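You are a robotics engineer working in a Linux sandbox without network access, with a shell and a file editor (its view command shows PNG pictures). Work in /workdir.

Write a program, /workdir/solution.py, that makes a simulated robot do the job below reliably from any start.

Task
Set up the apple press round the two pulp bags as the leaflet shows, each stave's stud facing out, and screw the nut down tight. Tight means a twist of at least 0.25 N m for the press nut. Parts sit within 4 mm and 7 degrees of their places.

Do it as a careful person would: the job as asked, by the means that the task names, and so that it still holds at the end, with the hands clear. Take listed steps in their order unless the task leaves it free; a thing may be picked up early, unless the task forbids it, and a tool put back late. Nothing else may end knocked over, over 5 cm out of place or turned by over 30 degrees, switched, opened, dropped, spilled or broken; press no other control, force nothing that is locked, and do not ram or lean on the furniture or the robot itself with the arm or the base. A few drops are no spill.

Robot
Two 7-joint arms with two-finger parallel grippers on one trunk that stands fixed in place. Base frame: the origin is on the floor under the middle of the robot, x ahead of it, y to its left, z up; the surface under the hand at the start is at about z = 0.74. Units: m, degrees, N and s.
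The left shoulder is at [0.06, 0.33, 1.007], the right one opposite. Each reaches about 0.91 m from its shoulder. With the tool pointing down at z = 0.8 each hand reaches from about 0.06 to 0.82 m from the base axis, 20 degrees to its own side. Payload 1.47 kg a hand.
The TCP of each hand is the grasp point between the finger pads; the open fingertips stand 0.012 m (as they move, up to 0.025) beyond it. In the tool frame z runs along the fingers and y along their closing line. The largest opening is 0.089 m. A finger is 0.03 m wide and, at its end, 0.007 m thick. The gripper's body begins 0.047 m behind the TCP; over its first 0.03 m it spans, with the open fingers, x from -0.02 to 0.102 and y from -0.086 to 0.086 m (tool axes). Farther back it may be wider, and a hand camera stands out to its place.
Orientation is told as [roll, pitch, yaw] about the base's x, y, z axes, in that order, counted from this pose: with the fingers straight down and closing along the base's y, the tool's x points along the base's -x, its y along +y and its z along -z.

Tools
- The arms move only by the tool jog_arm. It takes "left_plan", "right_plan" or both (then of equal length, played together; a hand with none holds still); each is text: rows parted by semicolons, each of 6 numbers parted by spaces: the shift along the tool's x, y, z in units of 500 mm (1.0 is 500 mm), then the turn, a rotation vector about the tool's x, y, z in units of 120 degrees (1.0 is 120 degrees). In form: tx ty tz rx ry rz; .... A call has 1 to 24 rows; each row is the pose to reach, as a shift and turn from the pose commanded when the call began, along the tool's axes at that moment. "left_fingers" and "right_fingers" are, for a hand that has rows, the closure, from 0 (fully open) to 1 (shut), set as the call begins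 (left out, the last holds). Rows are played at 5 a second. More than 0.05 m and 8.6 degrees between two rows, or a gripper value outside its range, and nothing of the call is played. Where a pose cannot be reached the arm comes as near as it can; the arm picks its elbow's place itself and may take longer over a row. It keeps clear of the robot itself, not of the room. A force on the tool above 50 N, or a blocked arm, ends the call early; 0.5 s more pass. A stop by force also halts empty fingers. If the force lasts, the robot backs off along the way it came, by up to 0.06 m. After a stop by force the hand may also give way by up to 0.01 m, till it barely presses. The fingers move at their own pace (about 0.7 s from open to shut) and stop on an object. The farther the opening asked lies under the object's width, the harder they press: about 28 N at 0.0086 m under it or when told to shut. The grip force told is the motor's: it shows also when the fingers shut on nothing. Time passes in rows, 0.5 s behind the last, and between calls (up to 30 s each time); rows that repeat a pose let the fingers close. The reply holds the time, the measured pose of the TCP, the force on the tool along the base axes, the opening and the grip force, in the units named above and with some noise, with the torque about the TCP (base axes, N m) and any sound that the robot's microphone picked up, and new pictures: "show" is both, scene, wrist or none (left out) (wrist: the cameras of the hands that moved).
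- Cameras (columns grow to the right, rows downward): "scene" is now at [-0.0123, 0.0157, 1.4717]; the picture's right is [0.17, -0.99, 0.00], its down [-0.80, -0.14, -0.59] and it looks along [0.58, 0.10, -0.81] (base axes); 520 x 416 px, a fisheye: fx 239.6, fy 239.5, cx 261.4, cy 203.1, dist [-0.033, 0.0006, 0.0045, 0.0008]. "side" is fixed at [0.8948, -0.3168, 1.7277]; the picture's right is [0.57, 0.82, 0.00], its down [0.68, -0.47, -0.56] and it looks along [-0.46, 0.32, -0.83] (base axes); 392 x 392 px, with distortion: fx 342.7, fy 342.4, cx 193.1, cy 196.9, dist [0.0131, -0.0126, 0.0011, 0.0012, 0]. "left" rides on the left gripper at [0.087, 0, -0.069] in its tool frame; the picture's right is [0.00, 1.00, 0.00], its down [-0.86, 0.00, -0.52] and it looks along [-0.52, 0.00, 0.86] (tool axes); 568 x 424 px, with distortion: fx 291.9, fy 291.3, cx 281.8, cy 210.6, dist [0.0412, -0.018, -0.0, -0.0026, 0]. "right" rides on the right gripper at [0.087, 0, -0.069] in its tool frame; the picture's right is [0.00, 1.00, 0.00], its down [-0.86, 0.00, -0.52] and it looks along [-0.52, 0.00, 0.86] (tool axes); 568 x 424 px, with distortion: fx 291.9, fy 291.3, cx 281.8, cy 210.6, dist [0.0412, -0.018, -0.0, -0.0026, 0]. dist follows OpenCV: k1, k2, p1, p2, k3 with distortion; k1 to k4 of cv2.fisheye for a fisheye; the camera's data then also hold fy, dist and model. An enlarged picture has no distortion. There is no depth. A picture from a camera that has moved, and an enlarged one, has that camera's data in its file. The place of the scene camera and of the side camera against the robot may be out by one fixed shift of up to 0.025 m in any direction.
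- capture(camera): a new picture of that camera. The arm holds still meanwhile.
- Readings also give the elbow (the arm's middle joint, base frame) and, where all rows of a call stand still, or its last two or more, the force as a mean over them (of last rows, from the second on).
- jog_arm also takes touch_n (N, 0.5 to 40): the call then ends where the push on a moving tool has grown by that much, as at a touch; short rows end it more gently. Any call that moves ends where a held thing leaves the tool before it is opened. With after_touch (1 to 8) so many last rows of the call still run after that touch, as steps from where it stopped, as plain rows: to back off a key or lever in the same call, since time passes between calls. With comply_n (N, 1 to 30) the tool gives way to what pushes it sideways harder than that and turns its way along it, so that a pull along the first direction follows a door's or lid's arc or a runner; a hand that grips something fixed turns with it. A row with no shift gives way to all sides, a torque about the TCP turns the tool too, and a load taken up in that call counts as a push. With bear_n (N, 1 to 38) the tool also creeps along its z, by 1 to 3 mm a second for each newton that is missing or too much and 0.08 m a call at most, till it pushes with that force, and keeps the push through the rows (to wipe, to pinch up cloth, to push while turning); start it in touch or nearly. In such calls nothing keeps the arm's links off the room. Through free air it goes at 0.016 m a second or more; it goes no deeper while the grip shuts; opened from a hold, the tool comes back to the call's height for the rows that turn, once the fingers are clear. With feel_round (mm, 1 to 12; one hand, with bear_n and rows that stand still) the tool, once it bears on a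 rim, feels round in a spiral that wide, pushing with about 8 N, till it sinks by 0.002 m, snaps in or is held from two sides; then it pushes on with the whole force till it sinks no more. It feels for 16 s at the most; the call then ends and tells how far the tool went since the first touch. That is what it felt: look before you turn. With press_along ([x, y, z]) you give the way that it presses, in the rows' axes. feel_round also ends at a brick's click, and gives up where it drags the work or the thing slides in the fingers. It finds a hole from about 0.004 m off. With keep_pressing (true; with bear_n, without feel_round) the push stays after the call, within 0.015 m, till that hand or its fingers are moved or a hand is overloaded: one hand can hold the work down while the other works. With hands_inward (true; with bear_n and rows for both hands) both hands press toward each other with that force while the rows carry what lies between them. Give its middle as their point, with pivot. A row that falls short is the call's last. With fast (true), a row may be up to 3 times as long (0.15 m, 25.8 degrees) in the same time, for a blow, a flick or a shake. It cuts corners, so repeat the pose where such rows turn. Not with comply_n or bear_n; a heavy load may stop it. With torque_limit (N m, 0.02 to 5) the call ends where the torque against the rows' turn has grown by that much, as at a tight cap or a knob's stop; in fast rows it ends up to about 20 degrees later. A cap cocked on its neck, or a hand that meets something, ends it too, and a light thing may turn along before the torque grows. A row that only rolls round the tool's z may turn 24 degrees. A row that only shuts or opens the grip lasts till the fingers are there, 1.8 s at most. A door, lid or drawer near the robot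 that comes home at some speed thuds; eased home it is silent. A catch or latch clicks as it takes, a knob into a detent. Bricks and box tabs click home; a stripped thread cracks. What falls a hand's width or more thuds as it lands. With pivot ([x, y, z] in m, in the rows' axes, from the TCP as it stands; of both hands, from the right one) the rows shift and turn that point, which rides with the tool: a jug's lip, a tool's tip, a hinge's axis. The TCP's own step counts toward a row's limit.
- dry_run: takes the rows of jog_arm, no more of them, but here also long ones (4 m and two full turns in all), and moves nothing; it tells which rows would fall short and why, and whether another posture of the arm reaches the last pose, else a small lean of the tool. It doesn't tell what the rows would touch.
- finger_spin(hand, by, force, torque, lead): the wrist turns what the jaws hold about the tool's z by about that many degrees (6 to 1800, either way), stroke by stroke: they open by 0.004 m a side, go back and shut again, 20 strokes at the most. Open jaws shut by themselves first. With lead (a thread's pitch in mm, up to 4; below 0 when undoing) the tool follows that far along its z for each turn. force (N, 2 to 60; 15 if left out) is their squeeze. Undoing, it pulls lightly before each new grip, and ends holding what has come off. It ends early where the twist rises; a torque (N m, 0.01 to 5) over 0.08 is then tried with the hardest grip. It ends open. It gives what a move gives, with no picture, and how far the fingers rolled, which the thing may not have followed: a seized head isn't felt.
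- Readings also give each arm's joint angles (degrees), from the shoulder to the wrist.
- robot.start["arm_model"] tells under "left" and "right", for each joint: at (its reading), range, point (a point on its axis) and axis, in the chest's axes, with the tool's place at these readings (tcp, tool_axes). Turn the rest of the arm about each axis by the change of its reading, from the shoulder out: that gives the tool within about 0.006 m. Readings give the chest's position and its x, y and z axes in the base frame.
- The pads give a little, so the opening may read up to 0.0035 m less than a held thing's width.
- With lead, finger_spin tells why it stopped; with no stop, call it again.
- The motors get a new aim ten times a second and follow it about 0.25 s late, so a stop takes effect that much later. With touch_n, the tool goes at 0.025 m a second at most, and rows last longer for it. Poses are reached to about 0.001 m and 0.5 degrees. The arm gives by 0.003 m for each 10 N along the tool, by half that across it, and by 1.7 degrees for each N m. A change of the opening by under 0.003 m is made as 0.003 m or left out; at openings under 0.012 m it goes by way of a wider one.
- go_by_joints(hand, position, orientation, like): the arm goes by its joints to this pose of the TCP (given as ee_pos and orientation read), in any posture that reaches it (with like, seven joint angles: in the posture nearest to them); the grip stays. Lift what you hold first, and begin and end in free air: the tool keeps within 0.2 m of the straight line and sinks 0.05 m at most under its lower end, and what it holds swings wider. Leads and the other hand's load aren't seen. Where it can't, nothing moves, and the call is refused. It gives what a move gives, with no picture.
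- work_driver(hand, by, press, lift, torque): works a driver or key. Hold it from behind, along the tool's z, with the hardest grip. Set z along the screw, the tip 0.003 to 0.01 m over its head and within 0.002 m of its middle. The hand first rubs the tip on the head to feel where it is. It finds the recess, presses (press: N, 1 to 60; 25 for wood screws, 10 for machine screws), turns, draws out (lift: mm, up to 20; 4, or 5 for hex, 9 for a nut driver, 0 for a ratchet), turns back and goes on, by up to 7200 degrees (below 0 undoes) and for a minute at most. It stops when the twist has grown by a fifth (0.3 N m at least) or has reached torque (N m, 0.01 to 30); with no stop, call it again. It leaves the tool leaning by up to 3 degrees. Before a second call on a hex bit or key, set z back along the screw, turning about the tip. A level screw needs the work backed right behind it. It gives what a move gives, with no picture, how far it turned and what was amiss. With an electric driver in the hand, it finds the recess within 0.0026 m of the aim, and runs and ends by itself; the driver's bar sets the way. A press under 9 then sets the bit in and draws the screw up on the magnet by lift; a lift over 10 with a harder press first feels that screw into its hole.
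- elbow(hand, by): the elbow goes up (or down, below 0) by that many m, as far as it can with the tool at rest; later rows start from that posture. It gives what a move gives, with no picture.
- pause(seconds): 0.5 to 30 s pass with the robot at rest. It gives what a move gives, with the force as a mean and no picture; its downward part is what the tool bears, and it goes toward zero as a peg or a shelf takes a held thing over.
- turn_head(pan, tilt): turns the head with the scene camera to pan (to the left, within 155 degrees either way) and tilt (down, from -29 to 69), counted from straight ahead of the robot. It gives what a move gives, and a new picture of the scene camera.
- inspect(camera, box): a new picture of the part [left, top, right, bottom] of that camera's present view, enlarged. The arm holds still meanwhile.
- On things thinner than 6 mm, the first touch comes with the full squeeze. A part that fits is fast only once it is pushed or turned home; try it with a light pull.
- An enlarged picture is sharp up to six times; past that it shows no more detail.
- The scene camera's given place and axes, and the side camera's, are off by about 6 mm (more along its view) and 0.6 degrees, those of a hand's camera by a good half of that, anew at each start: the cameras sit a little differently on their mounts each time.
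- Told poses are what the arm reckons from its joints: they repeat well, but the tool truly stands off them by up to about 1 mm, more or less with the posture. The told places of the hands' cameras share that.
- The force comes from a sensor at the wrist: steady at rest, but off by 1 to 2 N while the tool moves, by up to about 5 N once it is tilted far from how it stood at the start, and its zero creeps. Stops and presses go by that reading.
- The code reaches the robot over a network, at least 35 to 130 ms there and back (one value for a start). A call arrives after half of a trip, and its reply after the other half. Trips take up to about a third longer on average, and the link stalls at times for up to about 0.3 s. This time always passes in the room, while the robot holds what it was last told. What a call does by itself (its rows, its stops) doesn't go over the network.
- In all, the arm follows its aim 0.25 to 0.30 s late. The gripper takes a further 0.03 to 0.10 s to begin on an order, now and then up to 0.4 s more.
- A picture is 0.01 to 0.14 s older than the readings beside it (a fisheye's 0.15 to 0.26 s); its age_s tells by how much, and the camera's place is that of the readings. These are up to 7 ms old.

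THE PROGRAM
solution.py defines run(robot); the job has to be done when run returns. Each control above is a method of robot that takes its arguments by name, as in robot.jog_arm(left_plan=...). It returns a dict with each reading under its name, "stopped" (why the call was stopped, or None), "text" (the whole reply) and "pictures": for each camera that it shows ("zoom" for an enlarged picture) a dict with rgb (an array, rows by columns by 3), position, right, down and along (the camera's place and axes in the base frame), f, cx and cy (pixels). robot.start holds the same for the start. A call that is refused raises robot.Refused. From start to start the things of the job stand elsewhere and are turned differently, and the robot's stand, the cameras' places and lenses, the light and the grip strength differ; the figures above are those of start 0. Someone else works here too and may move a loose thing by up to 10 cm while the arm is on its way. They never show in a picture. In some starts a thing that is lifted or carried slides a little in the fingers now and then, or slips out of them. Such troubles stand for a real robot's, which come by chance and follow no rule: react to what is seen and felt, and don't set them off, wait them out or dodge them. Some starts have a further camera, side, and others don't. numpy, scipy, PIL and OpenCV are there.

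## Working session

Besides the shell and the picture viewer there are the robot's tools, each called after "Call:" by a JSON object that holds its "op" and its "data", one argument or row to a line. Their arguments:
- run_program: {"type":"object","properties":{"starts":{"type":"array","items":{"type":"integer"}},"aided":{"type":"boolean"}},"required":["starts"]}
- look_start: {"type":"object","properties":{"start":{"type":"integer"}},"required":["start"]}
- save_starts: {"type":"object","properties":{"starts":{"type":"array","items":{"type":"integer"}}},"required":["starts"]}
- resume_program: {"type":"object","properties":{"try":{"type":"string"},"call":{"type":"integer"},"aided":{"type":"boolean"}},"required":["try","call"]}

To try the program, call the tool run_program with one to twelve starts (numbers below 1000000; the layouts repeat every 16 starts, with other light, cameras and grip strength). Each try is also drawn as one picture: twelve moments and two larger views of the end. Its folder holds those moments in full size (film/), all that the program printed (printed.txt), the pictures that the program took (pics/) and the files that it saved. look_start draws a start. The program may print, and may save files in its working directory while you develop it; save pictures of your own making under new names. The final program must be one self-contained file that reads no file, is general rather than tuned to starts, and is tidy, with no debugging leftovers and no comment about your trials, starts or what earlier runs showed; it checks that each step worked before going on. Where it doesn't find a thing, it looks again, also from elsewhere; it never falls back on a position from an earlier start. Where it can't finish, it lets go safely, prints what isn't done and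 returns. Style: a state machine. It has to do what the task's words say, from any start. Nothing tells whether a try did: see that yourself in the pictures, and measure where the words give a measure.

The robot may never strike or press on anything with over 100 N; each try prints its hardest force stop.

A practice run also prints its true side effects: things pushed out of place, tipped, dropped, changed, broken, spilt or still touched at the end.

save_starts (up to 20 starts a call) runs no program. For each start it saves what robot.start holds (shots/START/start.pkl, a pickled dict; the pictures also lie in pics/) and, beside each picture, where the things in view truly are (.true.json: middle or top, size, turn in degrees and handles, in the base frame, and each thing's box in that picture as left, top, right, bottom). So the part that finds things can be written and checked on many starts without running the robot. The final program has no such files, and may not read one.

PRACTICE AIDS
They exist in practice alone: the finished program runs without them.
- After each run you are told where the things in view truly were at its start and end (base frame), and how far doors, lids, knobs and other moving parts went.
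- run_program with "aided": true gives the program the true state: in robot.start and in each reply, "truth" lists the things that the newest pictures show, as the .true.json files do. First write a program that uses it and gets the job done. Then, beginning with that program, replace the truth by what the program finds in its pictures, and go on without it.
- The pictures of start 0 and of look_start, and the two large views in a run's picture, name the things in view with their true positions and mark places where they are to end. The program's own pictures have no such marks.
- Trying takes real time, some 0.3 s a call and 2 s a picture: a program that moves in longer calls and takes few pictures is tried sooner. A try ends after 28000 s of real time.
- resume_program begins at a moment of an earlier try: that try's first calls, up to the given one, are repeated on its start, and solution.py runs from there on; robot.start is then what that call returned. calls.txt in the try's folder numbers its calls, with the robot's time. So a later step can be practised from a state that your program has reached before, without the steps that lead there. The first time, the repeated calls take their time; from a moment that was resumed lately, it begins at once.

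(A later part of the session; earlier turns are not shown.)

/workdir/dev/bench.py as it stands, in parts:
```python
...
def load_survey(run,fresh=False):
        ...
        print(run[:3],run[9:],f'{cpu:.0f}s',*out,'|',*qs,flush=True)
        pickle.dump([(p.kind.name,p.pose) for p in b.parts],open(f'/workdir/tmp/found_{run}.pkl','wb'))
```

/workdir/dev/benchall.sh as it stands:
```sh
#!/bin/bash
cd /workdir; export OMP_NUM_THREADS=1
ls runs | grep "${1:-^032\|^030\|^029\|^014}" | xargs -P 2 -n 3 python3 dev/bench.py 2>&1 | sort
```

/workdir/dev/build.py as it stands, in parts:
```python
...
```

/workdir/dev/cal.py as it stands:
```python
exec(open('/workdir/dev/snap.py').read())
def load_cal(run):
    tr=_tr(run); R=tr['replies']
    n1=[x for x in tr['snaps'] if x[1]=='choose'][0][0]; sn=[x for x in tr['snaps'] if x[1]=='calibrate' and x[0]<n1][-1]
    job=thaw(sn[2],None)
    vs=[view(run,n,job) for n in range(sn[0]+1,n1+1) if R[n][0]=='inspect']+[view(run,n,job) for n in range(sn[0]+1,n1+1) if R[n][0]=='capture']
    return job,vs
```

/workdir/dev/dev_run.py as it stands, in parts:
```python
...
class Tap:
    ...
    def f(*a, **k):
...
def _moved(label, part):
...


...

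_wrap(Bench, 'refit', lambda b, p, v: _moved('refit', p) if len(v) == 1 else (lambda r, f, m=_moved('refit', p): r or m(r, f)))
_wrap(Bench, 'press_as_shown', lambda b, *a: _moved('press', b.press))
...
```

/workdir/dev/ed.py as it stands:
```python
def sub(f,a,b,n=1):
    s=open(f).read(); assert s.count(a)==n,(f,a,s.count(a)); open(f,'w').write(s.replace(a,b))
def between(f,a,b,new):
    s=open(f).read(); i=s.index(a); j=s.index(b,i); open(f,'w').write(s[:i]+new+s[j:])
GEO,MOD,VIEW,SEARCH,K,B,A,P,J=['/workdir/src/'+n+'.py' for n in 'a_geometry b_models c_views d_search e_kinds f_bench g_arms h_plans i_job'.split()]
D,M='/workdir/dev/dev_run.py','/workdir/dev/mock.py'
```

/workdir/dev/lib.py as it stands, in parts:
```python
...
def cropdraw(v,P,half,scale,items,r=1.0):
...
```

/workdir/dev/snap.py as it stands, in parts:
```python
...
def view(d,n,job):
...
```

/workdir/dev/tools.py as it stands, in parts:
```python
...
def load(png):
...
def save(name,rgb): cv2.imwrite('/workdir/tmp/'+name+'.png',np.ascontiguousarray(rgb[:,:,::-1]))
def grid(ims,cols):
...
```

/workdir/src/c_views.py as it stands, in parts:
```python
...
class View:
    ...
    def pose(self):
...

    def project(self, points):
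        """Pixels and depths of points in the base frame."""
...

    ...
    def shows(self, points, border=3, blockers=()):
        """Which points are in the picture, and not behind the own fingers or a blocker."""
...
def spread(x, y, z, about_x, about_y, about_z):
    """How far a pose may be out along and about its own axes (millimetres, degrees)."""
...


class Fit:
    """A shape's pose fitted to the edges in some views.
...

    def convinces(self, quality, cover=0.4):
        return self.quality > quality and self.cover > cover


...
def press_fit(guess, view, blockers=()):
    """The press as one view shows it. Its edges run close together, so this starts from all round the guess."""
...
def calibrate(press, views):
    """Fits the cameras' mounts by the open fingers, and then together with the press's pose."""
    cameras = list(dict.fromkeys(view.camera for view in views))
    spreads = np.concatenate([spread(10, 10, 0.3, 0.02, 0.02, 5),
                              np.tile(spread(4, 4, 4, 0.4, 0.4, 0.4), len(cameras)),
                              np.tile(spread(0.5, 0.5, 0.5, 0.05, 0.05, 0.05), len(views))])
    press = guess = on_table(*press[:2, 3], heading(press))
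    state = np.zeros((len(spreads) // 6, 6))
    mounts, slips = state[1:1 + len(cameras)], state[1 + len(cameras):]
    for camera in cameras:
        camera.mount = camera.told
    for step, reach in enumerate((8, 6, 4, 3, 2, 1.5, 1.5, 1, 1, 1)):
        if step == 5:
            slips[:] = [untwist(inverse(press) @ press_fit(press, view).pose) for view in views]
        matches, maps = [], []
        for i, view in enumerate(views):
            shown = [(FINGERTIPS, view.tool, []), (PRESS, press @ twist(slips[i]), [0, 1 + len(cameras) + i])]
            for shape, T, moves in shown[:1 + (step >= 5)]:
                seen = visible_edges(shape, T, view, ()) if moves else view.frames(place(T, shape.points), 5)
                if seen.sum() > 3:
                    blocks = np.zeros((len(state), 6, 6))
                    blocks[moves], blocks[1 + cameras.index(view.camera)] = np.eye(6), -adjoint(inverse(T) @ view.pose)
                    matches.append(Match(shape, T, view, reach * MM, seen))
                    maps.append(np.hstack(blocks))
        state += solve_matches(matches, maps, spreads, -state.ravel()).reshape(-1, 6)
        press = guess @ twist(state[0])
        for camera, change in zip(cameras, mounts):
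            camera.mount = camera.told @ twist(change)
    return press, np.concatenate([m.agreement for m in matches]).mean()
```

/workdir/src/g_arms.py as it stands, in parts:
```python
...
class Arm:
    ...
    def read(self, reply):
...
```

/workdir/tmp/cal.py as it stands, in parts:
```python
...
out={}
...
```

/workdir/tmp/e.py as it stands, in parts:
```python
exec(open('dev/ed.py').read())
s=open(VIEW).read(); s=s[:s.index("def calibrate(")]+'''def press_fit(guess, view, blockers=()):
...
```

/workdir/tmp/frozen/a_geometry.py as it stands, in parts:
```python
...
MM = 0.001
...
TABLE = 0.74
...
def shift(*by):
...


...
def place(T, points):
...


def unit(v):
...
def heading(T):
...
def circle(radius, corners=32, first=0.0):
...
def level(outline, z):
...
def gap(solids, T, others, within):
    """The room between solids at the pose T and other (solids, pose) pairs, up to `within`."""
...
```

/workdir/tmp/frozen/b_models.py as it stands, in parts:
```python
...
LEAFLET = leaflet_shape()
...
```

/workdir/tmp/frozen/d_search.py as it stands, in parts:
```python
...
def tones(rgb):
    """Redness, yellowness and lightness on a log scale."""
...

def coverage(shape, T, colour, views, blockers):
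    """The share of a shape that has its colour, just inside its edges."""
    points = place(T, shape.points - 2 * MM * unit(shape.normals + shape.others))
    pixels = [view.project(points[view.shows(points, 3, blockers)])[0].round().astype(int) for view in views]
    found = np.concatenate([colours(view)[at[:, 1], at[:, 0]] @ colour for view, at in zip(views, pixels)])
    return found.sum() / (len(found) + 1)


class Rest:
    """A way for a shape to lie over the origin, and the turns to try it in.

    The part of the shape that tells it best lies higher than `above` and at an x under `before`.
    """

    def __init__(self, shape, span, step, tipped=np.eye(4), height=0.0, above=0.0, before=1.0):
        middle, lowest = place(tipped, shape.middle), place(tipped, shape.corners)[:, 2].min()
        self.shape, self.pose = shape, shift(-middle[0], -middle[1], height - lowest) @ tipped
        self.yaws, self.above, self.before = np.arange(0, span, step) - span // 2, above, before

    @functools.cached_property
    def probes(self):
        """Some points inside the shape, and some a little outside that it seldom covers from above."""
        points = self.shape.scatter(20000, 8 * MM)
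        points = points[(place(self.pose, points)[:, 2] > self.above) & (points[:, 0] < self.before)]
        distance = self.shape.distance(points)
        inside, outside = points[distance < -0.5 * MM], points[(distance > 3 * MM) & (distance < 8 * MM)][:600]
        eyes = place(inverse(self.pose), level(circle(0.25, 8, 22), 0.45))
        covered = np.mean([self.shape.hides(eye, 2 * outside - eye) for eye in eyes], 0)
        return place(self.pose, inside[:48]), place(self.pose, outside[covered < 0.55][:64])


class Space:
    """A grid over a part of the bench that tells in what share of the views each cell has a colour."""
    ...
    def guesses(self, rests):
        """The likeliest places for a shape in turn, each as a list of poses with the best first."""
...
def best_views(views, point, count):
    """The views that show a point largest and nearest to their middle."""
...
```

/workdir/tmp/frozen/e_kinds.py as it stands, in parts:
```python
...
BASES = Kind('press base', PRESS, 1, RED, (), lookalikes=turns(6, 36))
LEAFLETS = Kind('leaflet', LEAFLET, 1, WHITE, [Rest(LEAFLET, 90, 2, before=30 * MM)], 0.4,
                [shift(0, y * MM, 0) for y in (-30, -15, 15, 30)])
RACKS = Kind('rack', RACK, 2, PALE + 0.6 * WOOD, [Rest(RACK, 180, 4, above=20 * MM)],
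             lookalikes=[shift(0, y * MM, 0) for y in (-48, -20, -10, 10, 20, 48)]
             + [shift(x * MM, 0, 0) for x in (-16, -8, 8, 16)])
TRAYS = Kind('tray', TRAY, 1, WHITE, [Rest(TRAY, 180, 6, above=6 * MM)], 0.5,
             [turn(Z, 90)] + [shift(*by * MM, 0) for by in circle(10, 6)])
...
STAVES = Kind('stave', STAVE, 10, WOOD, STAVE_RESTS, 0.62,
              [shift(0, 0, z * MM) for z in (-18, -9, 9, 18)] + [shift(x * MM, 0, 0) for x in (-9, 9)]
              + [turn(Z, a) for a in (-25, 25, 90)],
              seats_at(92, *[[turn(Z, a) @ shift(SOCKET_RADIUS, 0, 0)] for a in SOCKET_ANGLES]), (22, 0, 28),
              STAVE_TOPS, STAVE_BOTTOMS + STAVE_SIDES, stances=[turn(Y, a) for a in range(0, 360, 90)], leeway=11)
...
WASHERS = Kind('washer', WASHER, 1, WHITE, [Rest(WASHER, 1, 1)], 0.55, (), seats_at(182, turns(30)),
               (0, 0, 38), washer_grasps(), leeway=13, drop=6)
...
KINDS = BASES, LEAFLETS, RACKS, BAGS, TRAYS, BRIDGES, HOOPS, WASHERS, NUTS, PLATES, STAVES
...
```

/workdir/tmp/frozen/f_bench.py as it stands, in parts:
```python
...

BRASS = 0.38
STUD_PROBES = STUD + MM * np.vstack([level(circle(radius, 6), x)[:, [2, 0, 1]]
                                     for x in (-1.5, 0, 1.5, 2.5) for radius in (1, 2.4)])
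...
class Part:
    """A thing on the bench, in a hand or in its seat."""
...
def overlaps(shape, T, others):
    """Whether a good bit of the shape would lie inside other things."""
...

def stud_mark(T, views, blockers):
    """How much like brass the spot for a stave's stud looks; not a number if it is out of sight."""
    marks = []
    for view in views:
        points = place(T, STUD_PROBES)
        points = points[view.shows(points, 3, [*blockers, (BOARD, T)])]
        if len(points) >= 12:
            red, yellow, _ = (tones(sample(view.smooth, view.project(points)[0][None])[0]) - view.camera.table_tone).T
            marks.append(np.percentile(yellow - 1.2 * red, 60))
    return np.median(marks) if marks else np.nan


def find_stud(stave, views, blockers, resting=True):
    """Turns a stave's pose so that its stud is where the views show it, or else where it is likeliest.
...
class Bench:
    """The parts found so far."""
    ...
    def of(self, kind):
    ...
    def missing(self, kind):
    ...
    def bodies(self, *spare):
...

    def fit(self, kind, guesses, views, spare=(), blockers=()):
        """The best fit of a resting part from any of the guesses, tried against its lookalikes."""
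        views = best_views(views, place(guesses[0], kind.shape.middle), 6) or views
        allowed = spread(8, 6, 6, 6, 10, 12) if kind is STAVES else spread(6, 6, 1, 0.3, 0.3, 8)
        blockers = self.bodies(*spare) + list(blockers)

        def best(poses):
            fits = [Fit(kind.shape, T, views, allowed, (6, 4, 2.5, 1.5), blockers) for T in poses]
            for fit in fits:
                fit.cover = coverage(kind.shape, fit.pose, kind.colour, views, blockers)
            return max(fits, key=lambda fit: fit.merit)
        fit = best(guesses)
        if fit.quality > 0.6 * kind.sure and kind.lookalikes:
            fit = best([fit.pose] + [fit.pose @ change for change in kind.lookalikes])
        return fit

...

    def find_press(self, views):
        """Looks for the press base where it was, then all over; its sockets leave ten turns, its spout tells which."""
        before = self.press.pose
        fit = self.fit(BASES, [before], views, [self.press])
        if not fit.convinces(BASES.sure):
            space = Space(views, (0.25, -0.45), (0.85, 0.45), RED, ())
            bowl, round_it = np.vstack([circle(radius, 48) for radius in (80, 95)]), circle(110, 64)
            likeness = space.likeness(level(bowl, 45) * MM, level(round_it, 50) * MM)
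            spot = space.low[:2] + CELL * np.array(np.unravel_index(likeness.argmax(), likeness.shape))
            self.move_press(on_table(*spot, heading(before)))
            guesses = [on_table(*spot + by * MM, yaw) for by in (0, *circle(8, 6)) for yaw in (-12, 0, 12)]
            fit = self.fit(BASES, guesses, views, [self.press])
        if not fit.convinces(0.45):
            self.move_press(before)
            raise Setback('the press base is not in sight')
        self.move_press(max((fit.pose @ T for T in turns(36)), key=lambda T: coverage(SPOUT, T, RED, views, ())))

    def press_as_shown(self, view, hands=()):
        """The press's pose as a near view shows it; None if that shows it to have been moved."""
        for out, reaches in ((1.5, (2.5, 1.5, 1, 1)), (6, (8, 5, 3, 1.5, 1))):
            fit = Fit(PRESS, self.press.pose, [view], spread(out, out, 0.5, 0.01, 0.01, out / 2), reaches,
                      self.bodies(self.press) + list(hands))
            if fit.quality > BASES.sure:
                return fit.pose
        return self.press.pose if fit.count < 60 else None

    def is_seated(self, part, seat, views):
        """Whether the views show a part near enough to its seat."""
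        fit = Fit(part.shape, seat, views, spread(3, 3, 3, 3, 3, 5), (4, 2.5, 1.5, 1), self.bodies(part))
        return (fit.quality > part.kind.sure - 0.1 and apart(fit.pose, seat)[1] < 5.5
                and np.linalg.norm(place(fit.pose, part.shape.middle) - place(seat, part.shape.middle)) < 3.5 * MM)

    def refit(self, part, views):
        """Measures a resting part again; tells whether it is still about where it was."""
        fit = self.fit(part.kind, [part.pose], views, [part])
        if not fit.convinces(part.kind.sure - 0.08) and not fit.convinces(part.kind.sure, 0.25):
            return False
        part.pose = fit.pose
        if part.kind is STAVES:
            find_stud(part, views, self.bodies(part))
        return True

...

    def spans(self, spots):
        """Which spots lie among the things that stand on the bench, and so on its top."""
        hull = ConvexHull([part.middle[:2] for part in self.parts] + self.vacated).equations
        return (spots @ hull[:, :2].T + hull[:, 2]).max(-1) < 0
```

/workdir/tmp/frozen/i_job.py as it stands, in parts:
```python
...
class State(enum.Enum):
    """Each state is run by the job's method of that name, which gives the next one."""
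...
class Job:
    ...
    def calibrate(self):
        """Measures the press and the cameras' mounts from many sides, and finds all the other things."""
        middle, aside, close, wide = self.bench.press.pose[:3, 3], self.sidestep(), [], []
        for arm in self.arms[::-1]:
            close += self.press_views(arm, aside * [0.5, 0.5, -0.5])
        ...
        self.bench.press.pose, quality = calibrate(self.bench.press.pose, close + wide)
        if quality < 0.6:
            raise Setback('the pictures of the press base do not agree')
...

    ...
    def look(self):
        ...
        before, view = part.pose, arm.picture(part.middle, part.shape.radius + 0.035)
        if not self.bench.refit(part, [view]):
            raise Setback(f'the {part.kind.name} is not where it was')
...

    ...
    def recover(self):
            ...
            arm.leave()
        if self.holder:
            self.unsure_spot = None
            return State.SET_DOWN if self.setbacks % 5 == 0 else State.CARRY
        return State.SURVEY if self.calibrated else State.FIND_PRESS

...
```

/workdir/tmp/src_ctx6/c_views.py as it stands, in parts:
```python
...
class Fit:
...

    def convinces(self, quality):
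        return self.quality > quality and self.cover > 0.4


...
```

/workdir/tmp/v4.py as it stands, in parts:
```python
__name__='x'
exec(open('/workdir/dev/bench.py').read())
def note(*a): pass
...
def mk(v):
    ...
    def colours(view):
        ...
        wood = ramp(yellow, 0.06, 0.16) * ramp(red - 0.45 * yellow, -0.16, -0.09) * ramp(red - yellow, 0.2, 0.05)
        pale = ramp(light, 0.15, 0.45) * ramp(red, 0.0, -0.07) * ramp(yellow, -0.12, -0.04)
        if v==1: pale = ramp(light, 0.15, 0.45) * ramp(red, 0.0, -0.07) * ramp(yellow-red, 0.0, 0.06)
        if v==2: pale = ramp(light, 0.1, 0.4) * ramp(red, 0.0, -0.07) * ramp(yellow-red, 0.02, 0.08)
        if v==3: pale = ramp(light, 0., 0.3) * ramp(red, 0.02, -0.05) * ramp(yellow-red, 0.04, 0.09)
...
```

```bash
cd /workdir && cat > tmp/v5.py <<'EOF'
__name__='x'
exec(open('/workdir/dev/bench.py').read())
def note(*a): pass
np.set_printoptions(precision=0,suppress=True)
kinds={k.name:k for k in KINDS}
runs=[r for r in sorted(os.listdir('runs')) if r[:3] in('030','032')]
def ramp(x, start, end): return np.clip((x - start) / (end - start), 0, 1)
def mk(v):
    @functools.lru_cache(20)
    def colours(view):
        red, yellow, light = np.moveaxis(tones(view.smooth) - view.camera.table_tone, -1, 0)
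        wood = ramp(yellow, 0.06, 0.16) * ramp(red - 0.45 * yellow, -0.16, -0.09) * ramp(red - yellow, 0.2, 0.05)
        pale = ramp(light, 0.1, 0.4) * ramp(red, 0.0, -0.07) * ramp(yellow-red, 0.02, 0.08)
        white = ramp(light, 0.1, 0.35) * ramp(yellow, -0.02, -0.09)
        if v==1: white = ramp(light, -0.3, 0.0) * ramp(yellow+red, -0.08, -0.16)
        if v==2: white = ramp(light, -0.2, 0.1) * ramp(red, -0.06, -0.11)* ramp(yellow, 0.04, -0.02)
        grey = ramp(red + yellow, -0.08, -0.22) * ramp(light, 0.2, 0.0)
        return np.dstack([wood, pale, ramp(red - yellow, 0.15, 0.4), white, grey])
    return colours
for run in runs[int(sys.argv[1])::2]:
    press,wide,th=load_survey(run); mid=press[:3,3]+.03*X
    found=pickle.load(open(f'/workdir/tmp/found_{run}.pkl','rb')); out=[]
    for kind in (LEAFLETS,TRAYS,WASHERS):
      b=Bench(); b.press.pose=press; b.parts+=[Part(kinds[m],T) for m,T in found[1:] if KINDS.index(kinds[m])<KINDS.index(kind)]
      o=[]
      for v in range(3):
        colours=mk(v)
        fs=[b.fit(kind,p[:3],wide) for p in itertools.islice(Space(wide,mid[:2]-[.38,.7],mid[:2]+[.38,.7],kind.colour,b.parts).guesses(kind.rests),4)]
        k=np.argmax([f.quality for f in fs]) if fs else -1
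        o.append(f'{k}:{fs[k].quality*100:2.0f}/{fs[k].cover*100:2.0f}' if fs else '-')
      out.append(' '.join(o))
    print(run[4:],*out,sep=' | ')
EOF
export OMP_NUM_THREADS=1; (python3 tmp/v5.py 0 & python3 tmp/v5.py 1; wait) | sort
```

```text
start1 | 1:27/37 2:87/96 2:87/83 | 0:23/47 0:40/79 0:40/71 | 1:78/76 0:78/88 0:78/86
start100 | 1:82/96 1:82/100 1:54/52 | 1:85/95 0:87/98 0:87/98 | 0:78/85 0:78/89 0:78/88
start101 | 1:83/99 1:83/100 1:83/100 | 0:84/97 0:84/99 0:84/99 | 0:73/78 1:73/83 1:73/82
start102 | 1:90/90 1:90/100 1:90/100 | 2:90/84 0:90/98 0:90/98 | 0:79/79 0:79/85 0:79/83
start103 | 2:82/87 0:81/99 0:81/99 | 0:53/52 0:87/99 0:87/98 | 1:77/80 1:77/87 1:77/86
start104 | 3:69/79 0:69/99 0:68/97 | 0:53/59 0:77/85 0:77/85 | 0:68/83 0:68/89 0:68/87
start105 | 1:80/99 0:78/100 0:78/100 | 0:90/96 0:90/99 0:90/99 | 0:19/72 3:26/77 0:25/86
start106 | 3:51/36 0:52/49 0:53/27 | 1:88/98 0:88/99 0:88/99 | 0:84/83 0:84/88 0:84/87
start107 | 0:85/94 0:85/99 0:85/99 | 1:86/94 0:86/99 0:86/100 | 0:81/82 0:81/88 0:81/86
start108 | 0:90/80 1:90/100 1:90/100 | 2:82/82 1:82/94 2:82/94 | 0:85/80 0:85/86 0:85/85
start109 | 1:23/15 0:81/95 0:81/81 | 0:79/71 0:79/95 1:79/94 | 0:71/65 0:71/87 0:71/85
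start110 | 3:85/94 2:85/99 3:85/97 | 1:78/82 0:78/89 0:78/89 | 0:82/80 0:82/85 0:82/84
start111 | 2:86/98 3:86/100 3:86/99 | 2:84/87 0:84/98 0:84/97 | 0:83/79 1:83/85 1:83/84
start2 | 0:49/43 2:49/47 1:48/52 | 2:87/91 0:87/98 0:87/97 | 0:85/81 0:85/87 0:85/86
```

```bash
cd /workdir && cp -r src tmp/src_c11 && python3 - <<'EOF'
exec(open('dev/ed.py').read())
sub(SEARCH,"""    pale = ramp(light, 0.15, 0.45) * ramp(red, 0.0, -0.07) * ramp(yellow, -0.12, -0.04)
    white = ramp(light, 0.1, 0.35) * ramp(yellow, -0.02, -0.09)
""","""    pale = ramp(light, 0.1, 0.4) * ramp(red, 0.0, -0.07) * ramp(yellow - red, 0.02, 0.08)
    white = ramp(light, -0.3, 0.0) * ramp(red + yellow, -0.08, -0.16)
""")
between(SEARCH,"def coverage(","class Rest:",'''def coverage(shape, T, colour, views, blockers, alike=()):
    """The share of a shape that has its colour just inside its edges, and not from alike bodies behind it."""
    points, found = place(T, shape.points - 2 * MM * unit(shape.normals + shape.others)), []
    for view in views:
        seen = points[view.shows(points, 3, blockers)]
        columns, rows = view.project(seen)[0].round().astype(int).T
        own = view.shows(2 * seen - view.pose[:3, 3], 3, alike)
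        found += list(colours(view)[rows, columns] @ colour * own)
    return sum(found) / (len(found) + 1)


''')
between(B,"    def fit(self, kind, guesses","    def find_press(",'''    def fit(self, kind, guesses, views, *spare):
        """The best fit of a resting part from any of the guesses, tried against its lookalikes."""
        views = best_views(views, place(guesses[0], kind.shape.middle), 6) or views
        allowed = spread(8, 6, 6, 6, 10, 12) if kind is STAVES else spread(6, 6, 1, 0.3, 0.3, 8)
        blockers = self.bodies(*spare)
        racks = [rack.body for rack in self.of(RACKS) if kind.grasps]

        def best(poses):
            fits = [Fit(kind.shape, T, views, allowed, (6, 4, 2.5, 1.5), blockers) for T in poses]
            for fit in fits:
                fit.cover = coverage(kind.shape, fit.pose, kind.colour, views, blockers, racks)
            return max(fits, key=lambda fit: fit.merit)
        fit, merit = best(guesses), 0
        while kind.lookalikes and fit.quality > 0.5 * kind.sure and fit.merit > merit + 0.05:
            fit, merit = best([fit.pose] + [fit.pose @ change for change in kind.lookalikes]), fit.merit
        return fit

    def search(self, kind, guesses, views, effort):
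        """Adds what the views show of the missing parts of a kind. More effort tries more, and asks less."""
        fits = []
        for poses in guesses:
            taken = [(kind.shape, fit.pose) for fit in fits if fit.convinces(kind.sure + MARGINS[0])]
            if len(taken) < self.missing(kind) + 1 and not overlaps(kind.shape, poses[0], taken):
                nudged = [shift(by) @ poses[0] for by in NUDGES[:6 * effort]]
                fits.append(self.fit(kind, poses[:3 + 3 * effort] + nudged, views))
        for fit in sorted(fits, key=lambda fit: -fit.merit):
            good = fit.convinces(kind.sure + MARGINS[effort])
            if good and self.missing(kind) and not overlaps(kind.shape, fit.pose, self.bodies()):
                self.parts.append(Part(kind, fit.pose))
                if kind is STAVES:
                    find_stud(self.parts[-1], views, self.bodies(self.parts[-1]))

''')
sub(B,"self.fit(BASES, [before], views, [self.press])","self.fit(BASES, [before], views, self.press)")
sub(B,"self.fit(BASES, guesses, views, [self.press])","self.fit(BASES, guesses, views, self.press)")
between(B,"    def refit(","    def spans(",'''    def refit(self, part, views, margin):
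        """Measures a resting part again; tells whether it is still about where it was."""
        fit = self.fit(part.kind, [part.pose], views, part)
        if not fit.convinces(part.kind.sure + margin):
            return False
        part.pose = fit.pose
        if part.kind is STAVES:
            find_stud(part, views, self.bodies(part))
        return True

    def survey(self, views, low, high):
        """Measures the loose things that the views show again, and searches an area for those that are missing.

        Things that don't fit beyond doubt are searched for anew. What is only in the way is never forgotten.
        """
        def is_shown(part):
            outline = place(part.pose, part.shape.points[::5])
            return sum(view.shows(outline, 20, self.bodies(part)).mean() > 0.5 for view in views) >= 2
        doubtful = [part for part in self.parts if part.seat is None and part.kind is not BASES
                    and is_shown(part) and not self.refit(part, views, MARGINS[0])]
        self.parts = [part for part in self.parts if part not in doubtful]
        for effort, kind in itertools.product(range(len(MARGINS)), KINDS):
            if self.missing(kind):
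                likely = Space(views, low, high, kind.colour, self.parts).guesses(kind.rests)
                guesses = [[part.pose] for part in doubtful if part.kind is kind]
                guesses += itertools.islice(likely, 2 * self.missing(kind) + 2 + 4 * effort)
                self.search(kind, guesses, views, effort)
        for part in doubtful:
            if not part.kind.grasps and self.missing(part.kind) and not overlaps(*part.body, self.bodies()):
                self.parts.append(part)

''')
sub(B,"BRASS = 0.38\n","MARGINS = 0.12, 0.04, -0.08\nNUDGES = level(np.vstack([circle(9, 6), circle(16, 6, 30)]), 0) * MM\nBRASS = 0.38\n")
sub(VIEW,"""    def convinces(self, quality, cover=0.4):
        return self.quality > quality and self.cover > cover
""","""    def convinces(self, quality):
        return self.quality > quality and self.cover > (0.2 if self.quality > quality + 0.1 else 0.4)
""")
sub(J,"self.bench.refit(part, [view])","self.bench.refit(part, [view], MARGINS[-1])")
sub(K,"""[Rest(LEAFLET, 90, 2, before=30 * MM)], 0.4,
                [shift(0, y * MM, 0) for y in (-30, -15, 15, 30)])""","""[Rest(LEAFLET, 90, 2, before=30 * MM)], 0.55,
                [shift(x * MM, y * MM, 0) for x in (-10, 0, 10) for y in (-45, -30, -15, 0, 15, 30, 45)])""")
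sub(K,"[Rest(TRAY, 180, 6, above=6 * MM)], 0.5,","[Rest(TRAY, 180, 6, above=6 * MM)], 0.58,")
sub(D,"lambda b, p, v: _moved('refit', p) if len(v) == 1","lambda b, p, v, m: _moved('refit', p) if len(v) == 1")
EOF
grep -n "refit\|\.fit(\|\.search(" dev/mock.py; time dev/benchall.sh '^032\|^030'
```

```text
030 1 38s | bag 61/86 bag 67/90
030 2 19s |
032 100 24s |
032 101 30s | bag 68/88 nut 65/97 stav 69/99
032 102 21s |
032 103 22s | bag 67/81 bag 70/78 nut 69/97
032 104 55s | leaf 69/98 bag 66/87 hoop 68/68 wash 68/89 half 68/94 half 67/80 stav 68/98 stav 67/94 stav 69/97 nut 59/98 stav 64/96
032 105 42s MISSING washer 1 OFF stave [ 646. -399.  752.] 11 | nut 65/96 stav 64/97
032 106 18s |
032 107 15s |
032 108 19s |
032 109 60s OFF stave [592. 347. 735.] 28 | bag 66/60 bag 65/58 stav 77/48 nut 64/98 stav 69/70 hoop 58/58
032 110 21s | bag 68/88 bag 68/78
032 111 23s | bag 65/88 bag 67/89
real	3m51.984s
user	7m3.450s
sys	0m2.393s
```

```bash
cd /workdir && cat > tmp/v6.py <<'EOF'
__name__='x'
exec(open('/workdir/dev/bench.py').read())
def note(*a): pass
np.set_printoptions(precision=2,suppress=True)
kinds={k.name:k for k in KINDS}; ims=[]
for a in sys.argv[1:]:
    run,p=a.split(':'); P=np.array(eval(p))*MM
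    press,wide,th=load_survey(run)
    found=pickle.load(open(f'/workdir/tmp/found_{run}.pkl','rb'))
    near=[(kinds[n].shape,T) for n,T in found if np.linalg.norm(place(T,kinds[n].shape.middle)-P)<.02]
    print([(t['name'],t['centre'],t.get('tilt')) for t in th if np.linalg.norm(np.array(t['centre'])-P)<.07])
    vs=best_views(wide,P,6); vs=(vs*6)[:6]
    ims+=[cropdraw(v,P,47,3,near,.8) for v in vs]
save('a',grid(ims,6))
EOF
python3 tmp/v6.py 032_start105:646,-399,752 032_start109:592,347,735
```

```text
[('stave', [0.657, -0.402, 0.749], 93)]
[('stave', [0.615, 0.336, 0.746], 85)]
```

View /workdir/tmp/a.png

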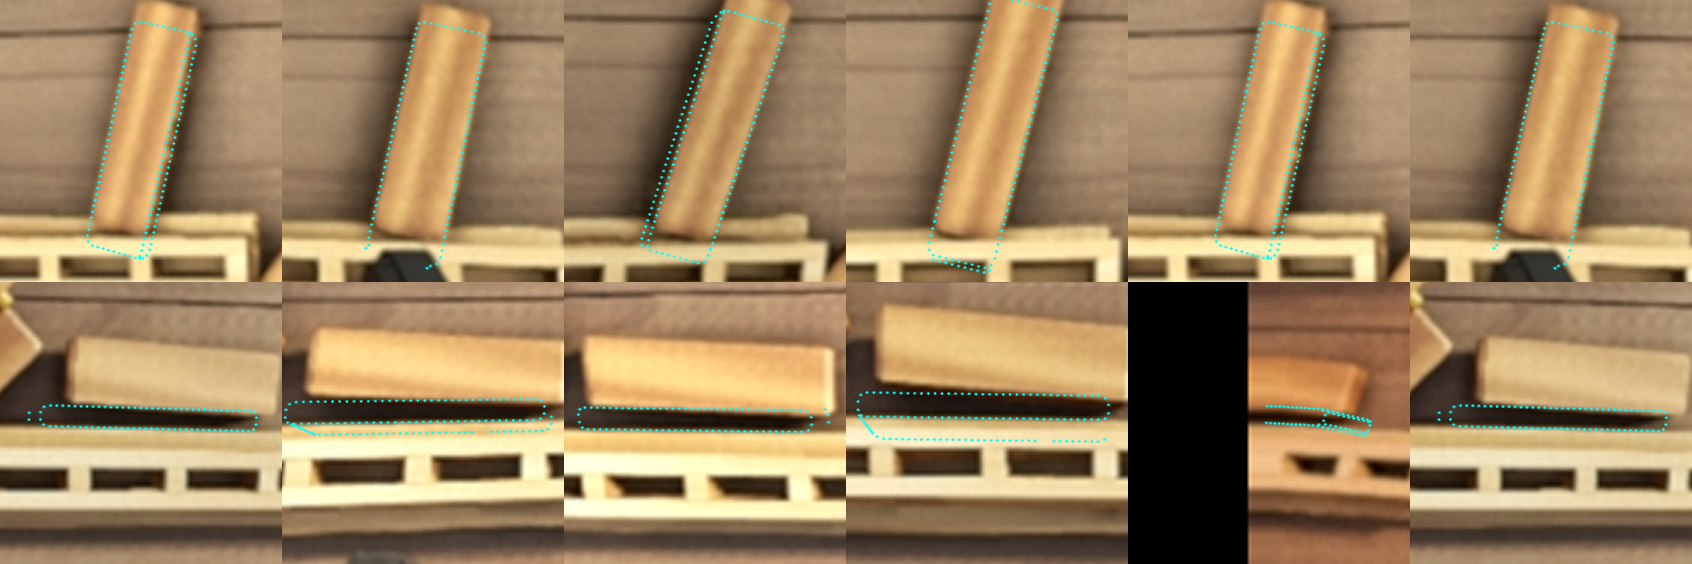

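```bash
cd /workdir && python3 - <<'EOF'
exec(open('dev/ed.py').read())
sub(B,"""                fit.cover = coverage(kind.shape, fit.pose, kind.colour, views, blockers, racks)
""","""                fit.cover = coverage(kind.shape, fit.pose, kind.colour, views, blockers, racks)
                if kind.grasps and fit.quality > 0.5 * kind.sure:
                    fit.cover *= np.clip(2 - sunk_in(kind.rests[0].shape, fit.pose, blockers) / (3.5 * MM), 0, 1)
""")
sub(B,"def stud_mark(",'''def sunk_in(solids, T, others):
    """How deep solids would lie in the bench or in other things."""
    return -gap(solids, T, others, min(0, place(T, solids.corners)[:, 2].min() - TABLE))


def stud_mark(''')
EOF
time dev/benchall.sh '^032_start10[459]\|^030_start1'
```

```text
030 1 33s | bag 61/86 bag 67/90
032 104 44s | leaf 69/98 bag 66/87 hoop 68/68 wash 68/89 half 68/94 half 67/80 stav 68/98 stav 67/94 stav 69/97 nut 59/98 stav 64/96
032 105 28s MISSING washer 1 | nut 65/96
032 109 56s | bag 66/60 bag 65/58 stav 77/48 nut 64/98 stav 74/41 hoop 61/62
real	1m49.093s
user	2m45.865s
sys	0m0.863s
```

```bash
cd /workdir && python3 - <<'EOF'
exec(open('dev/ed.py').read())
sub(VIEW,"""(8, 6, 4, 3, 2, 1.5, 1.5, 1, 1, 1)):
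        if step == 5:""","""(8, 6, 4, 3, 2, 1.5, 1.5, 1, 1, 1, 1, 1)):
        if step in (5, 9):""")
between(B,"        for out, reaches in ((1.5","    def is_seated(","""        fit = press_fit(self.press.pose, view, self.bodies(self.press) + list(hands))
        if fit.quality > BASES.sure:
            return fit.pose
        return self.press.pose if fit.count < 60 else None

""")
sub(J,"if quality < 0.6:","if quality < 0.7:")
EOF
cat > tmp/v7.py <<'EOF'
__name__='x'
exec(open('/workdir/dev/bench.py').read())
def note(*a): pass
np.set_printoptions(precision=1,suppress=True,linewidth=200)
runs=[r for r in sorted(os.listdir('runs')) if r[:3] in('030','032')]
for run in runs[int(sys.argv[1])::2]:
    t0=time.process_time(); press,wide,th=load_survey(run,True); q=pickle.load(open(f'/workdir/tmp/cal_{run}.pkl','rb'))[1]
    print(run,round(q,3),press[:3,3]*1000,round(heading(press),2),[int(100*press_fit(press,v).quality) for v in wide],round(time.process_time()-t0))
EOF
export OMP_NUM_THREADS=1; (python3 tmp/v7.py 0 & python3 tmp/v7.py 1; wait) | sort
```

```text
030_start1 0.897 [ 535.4 -100.2  740.2] -0.01 [82, 82, 86, 84, 75, 74, 91, 90, 88, 89, 81, 85] 3
030_start2 0.955 [484.8   0.2 739.8] 0.01 [94, 91, 95, 93, 87, 80, 94, 95, 95, 96, 91, 94] 3
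032_start100 0.918 [485.1  -0.2 739.6] -0.04 [92, 88, 92, 89, 79, 75, 89, 87, 89, 86, 74, 78] 3
032_start101 0.91 [484.6  99.7 740. ] -0.02 [90, 85, 90, 85, 73, 72, 91, 89, 89, 87, 75, 79] 2
032_start102 0.923 [535.   99.6 740. ] -0.14 [94, 92, 96, 96, 88, 83, 90, 86, 87, 85, 70, 74] 2
032_start103 0.94 [534.  -49.9 740. ] 0.02 [93, 93, 96, 95, 87, 84, 92, 91, 92, 88, 79, 82] 2
032_start104 0.881 [535.7 -49.6 740. ] -0.04 [90, 85, 88, 81, 73, 68, 89, 86, 87, 84, 73, 75] 3
032_start105 0.93 [535.2 -49.9 739.9] -0.01 [91, 86, 90, 86, 74, 75, 94, 94, 95, 94, 86, 90] 3
032_start106 0.945 [485.   99.9 739.9] -0.07 [93, 92, 95, 93, 87, 80, 92, 91, 92, 90, 84, 86] 3
032_start107 0.937 [534.7  -0.9 740. ] -0.06 [90, 87, 90, 86, 78, 74, 95, 95, 96, 94, 91, 92] 2
032_start108 0.934 [485.    0.2 740.1] 0.03 [92, 93, 93, 92, 89, 82, 90, 91, 91, 90, 82, 83] 4
032_start109 0.803 [484.8  -0.1 739.9] -0.03 [66, 63, 65, 62, 54, 54, 87, 83, 84, 83, 77, 71] 6
032_start110 0.901 [485.   -0.2 740. ] -0.0 [84, 81, 85, 78, 71, 71, 92, 91, 92, 91, 91, 87] 2
032_start111 0.927 [584.8 -50.  740.4] 0.02 [87, 87, 89, 86, 78, 80, 93, 93, 93, 93, 89, 87] 2
```

```bash
cd /workdir && python3 - <<'EOF'
exec(open('dev/ed.py').read())
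sub(J,"if quality < 0.7:","if quality < 0.7 - 0.04 * self.setbacks:")
sub(J,"""        if self.holder:
            self.unsure_spot = None
            return State.SET_DOWN if self.setbacks % 5 == 0 else State.CARRY
""","""        if self.holder or self.setbacks % 3 == 0:
            self.unsure_spot = None
        if self.holder:
            return State.SET_DOWN if self.setbacks % 5 == 0 else State.CARRY
""")
EOF
python3 dev/build.py; cat dev/mocks.sh; (dev/mocks.sh 19 20 >/dev/null 2>&1 &) 
```

```text
2444 lines
#!/bin/bash
# mocks.sh n n ...: runs mock episodes two at a time in the background on a frozen copy of the sources
cd /workdir; export OMP_NUM_THREADS=1
rm -rf tmp/frozen; cp -r src tmp/frozen; export SRC=/workdir/tmp/frozen
( printf '%s\n' "$@" | nice xargs -P 2 -I{} sh -c 'python3 dev/mock.py {} > "tmp/m$(echo {} | cut -d" " -f1).out" 2>&1' ) > /dev/null 2>&1 &
```

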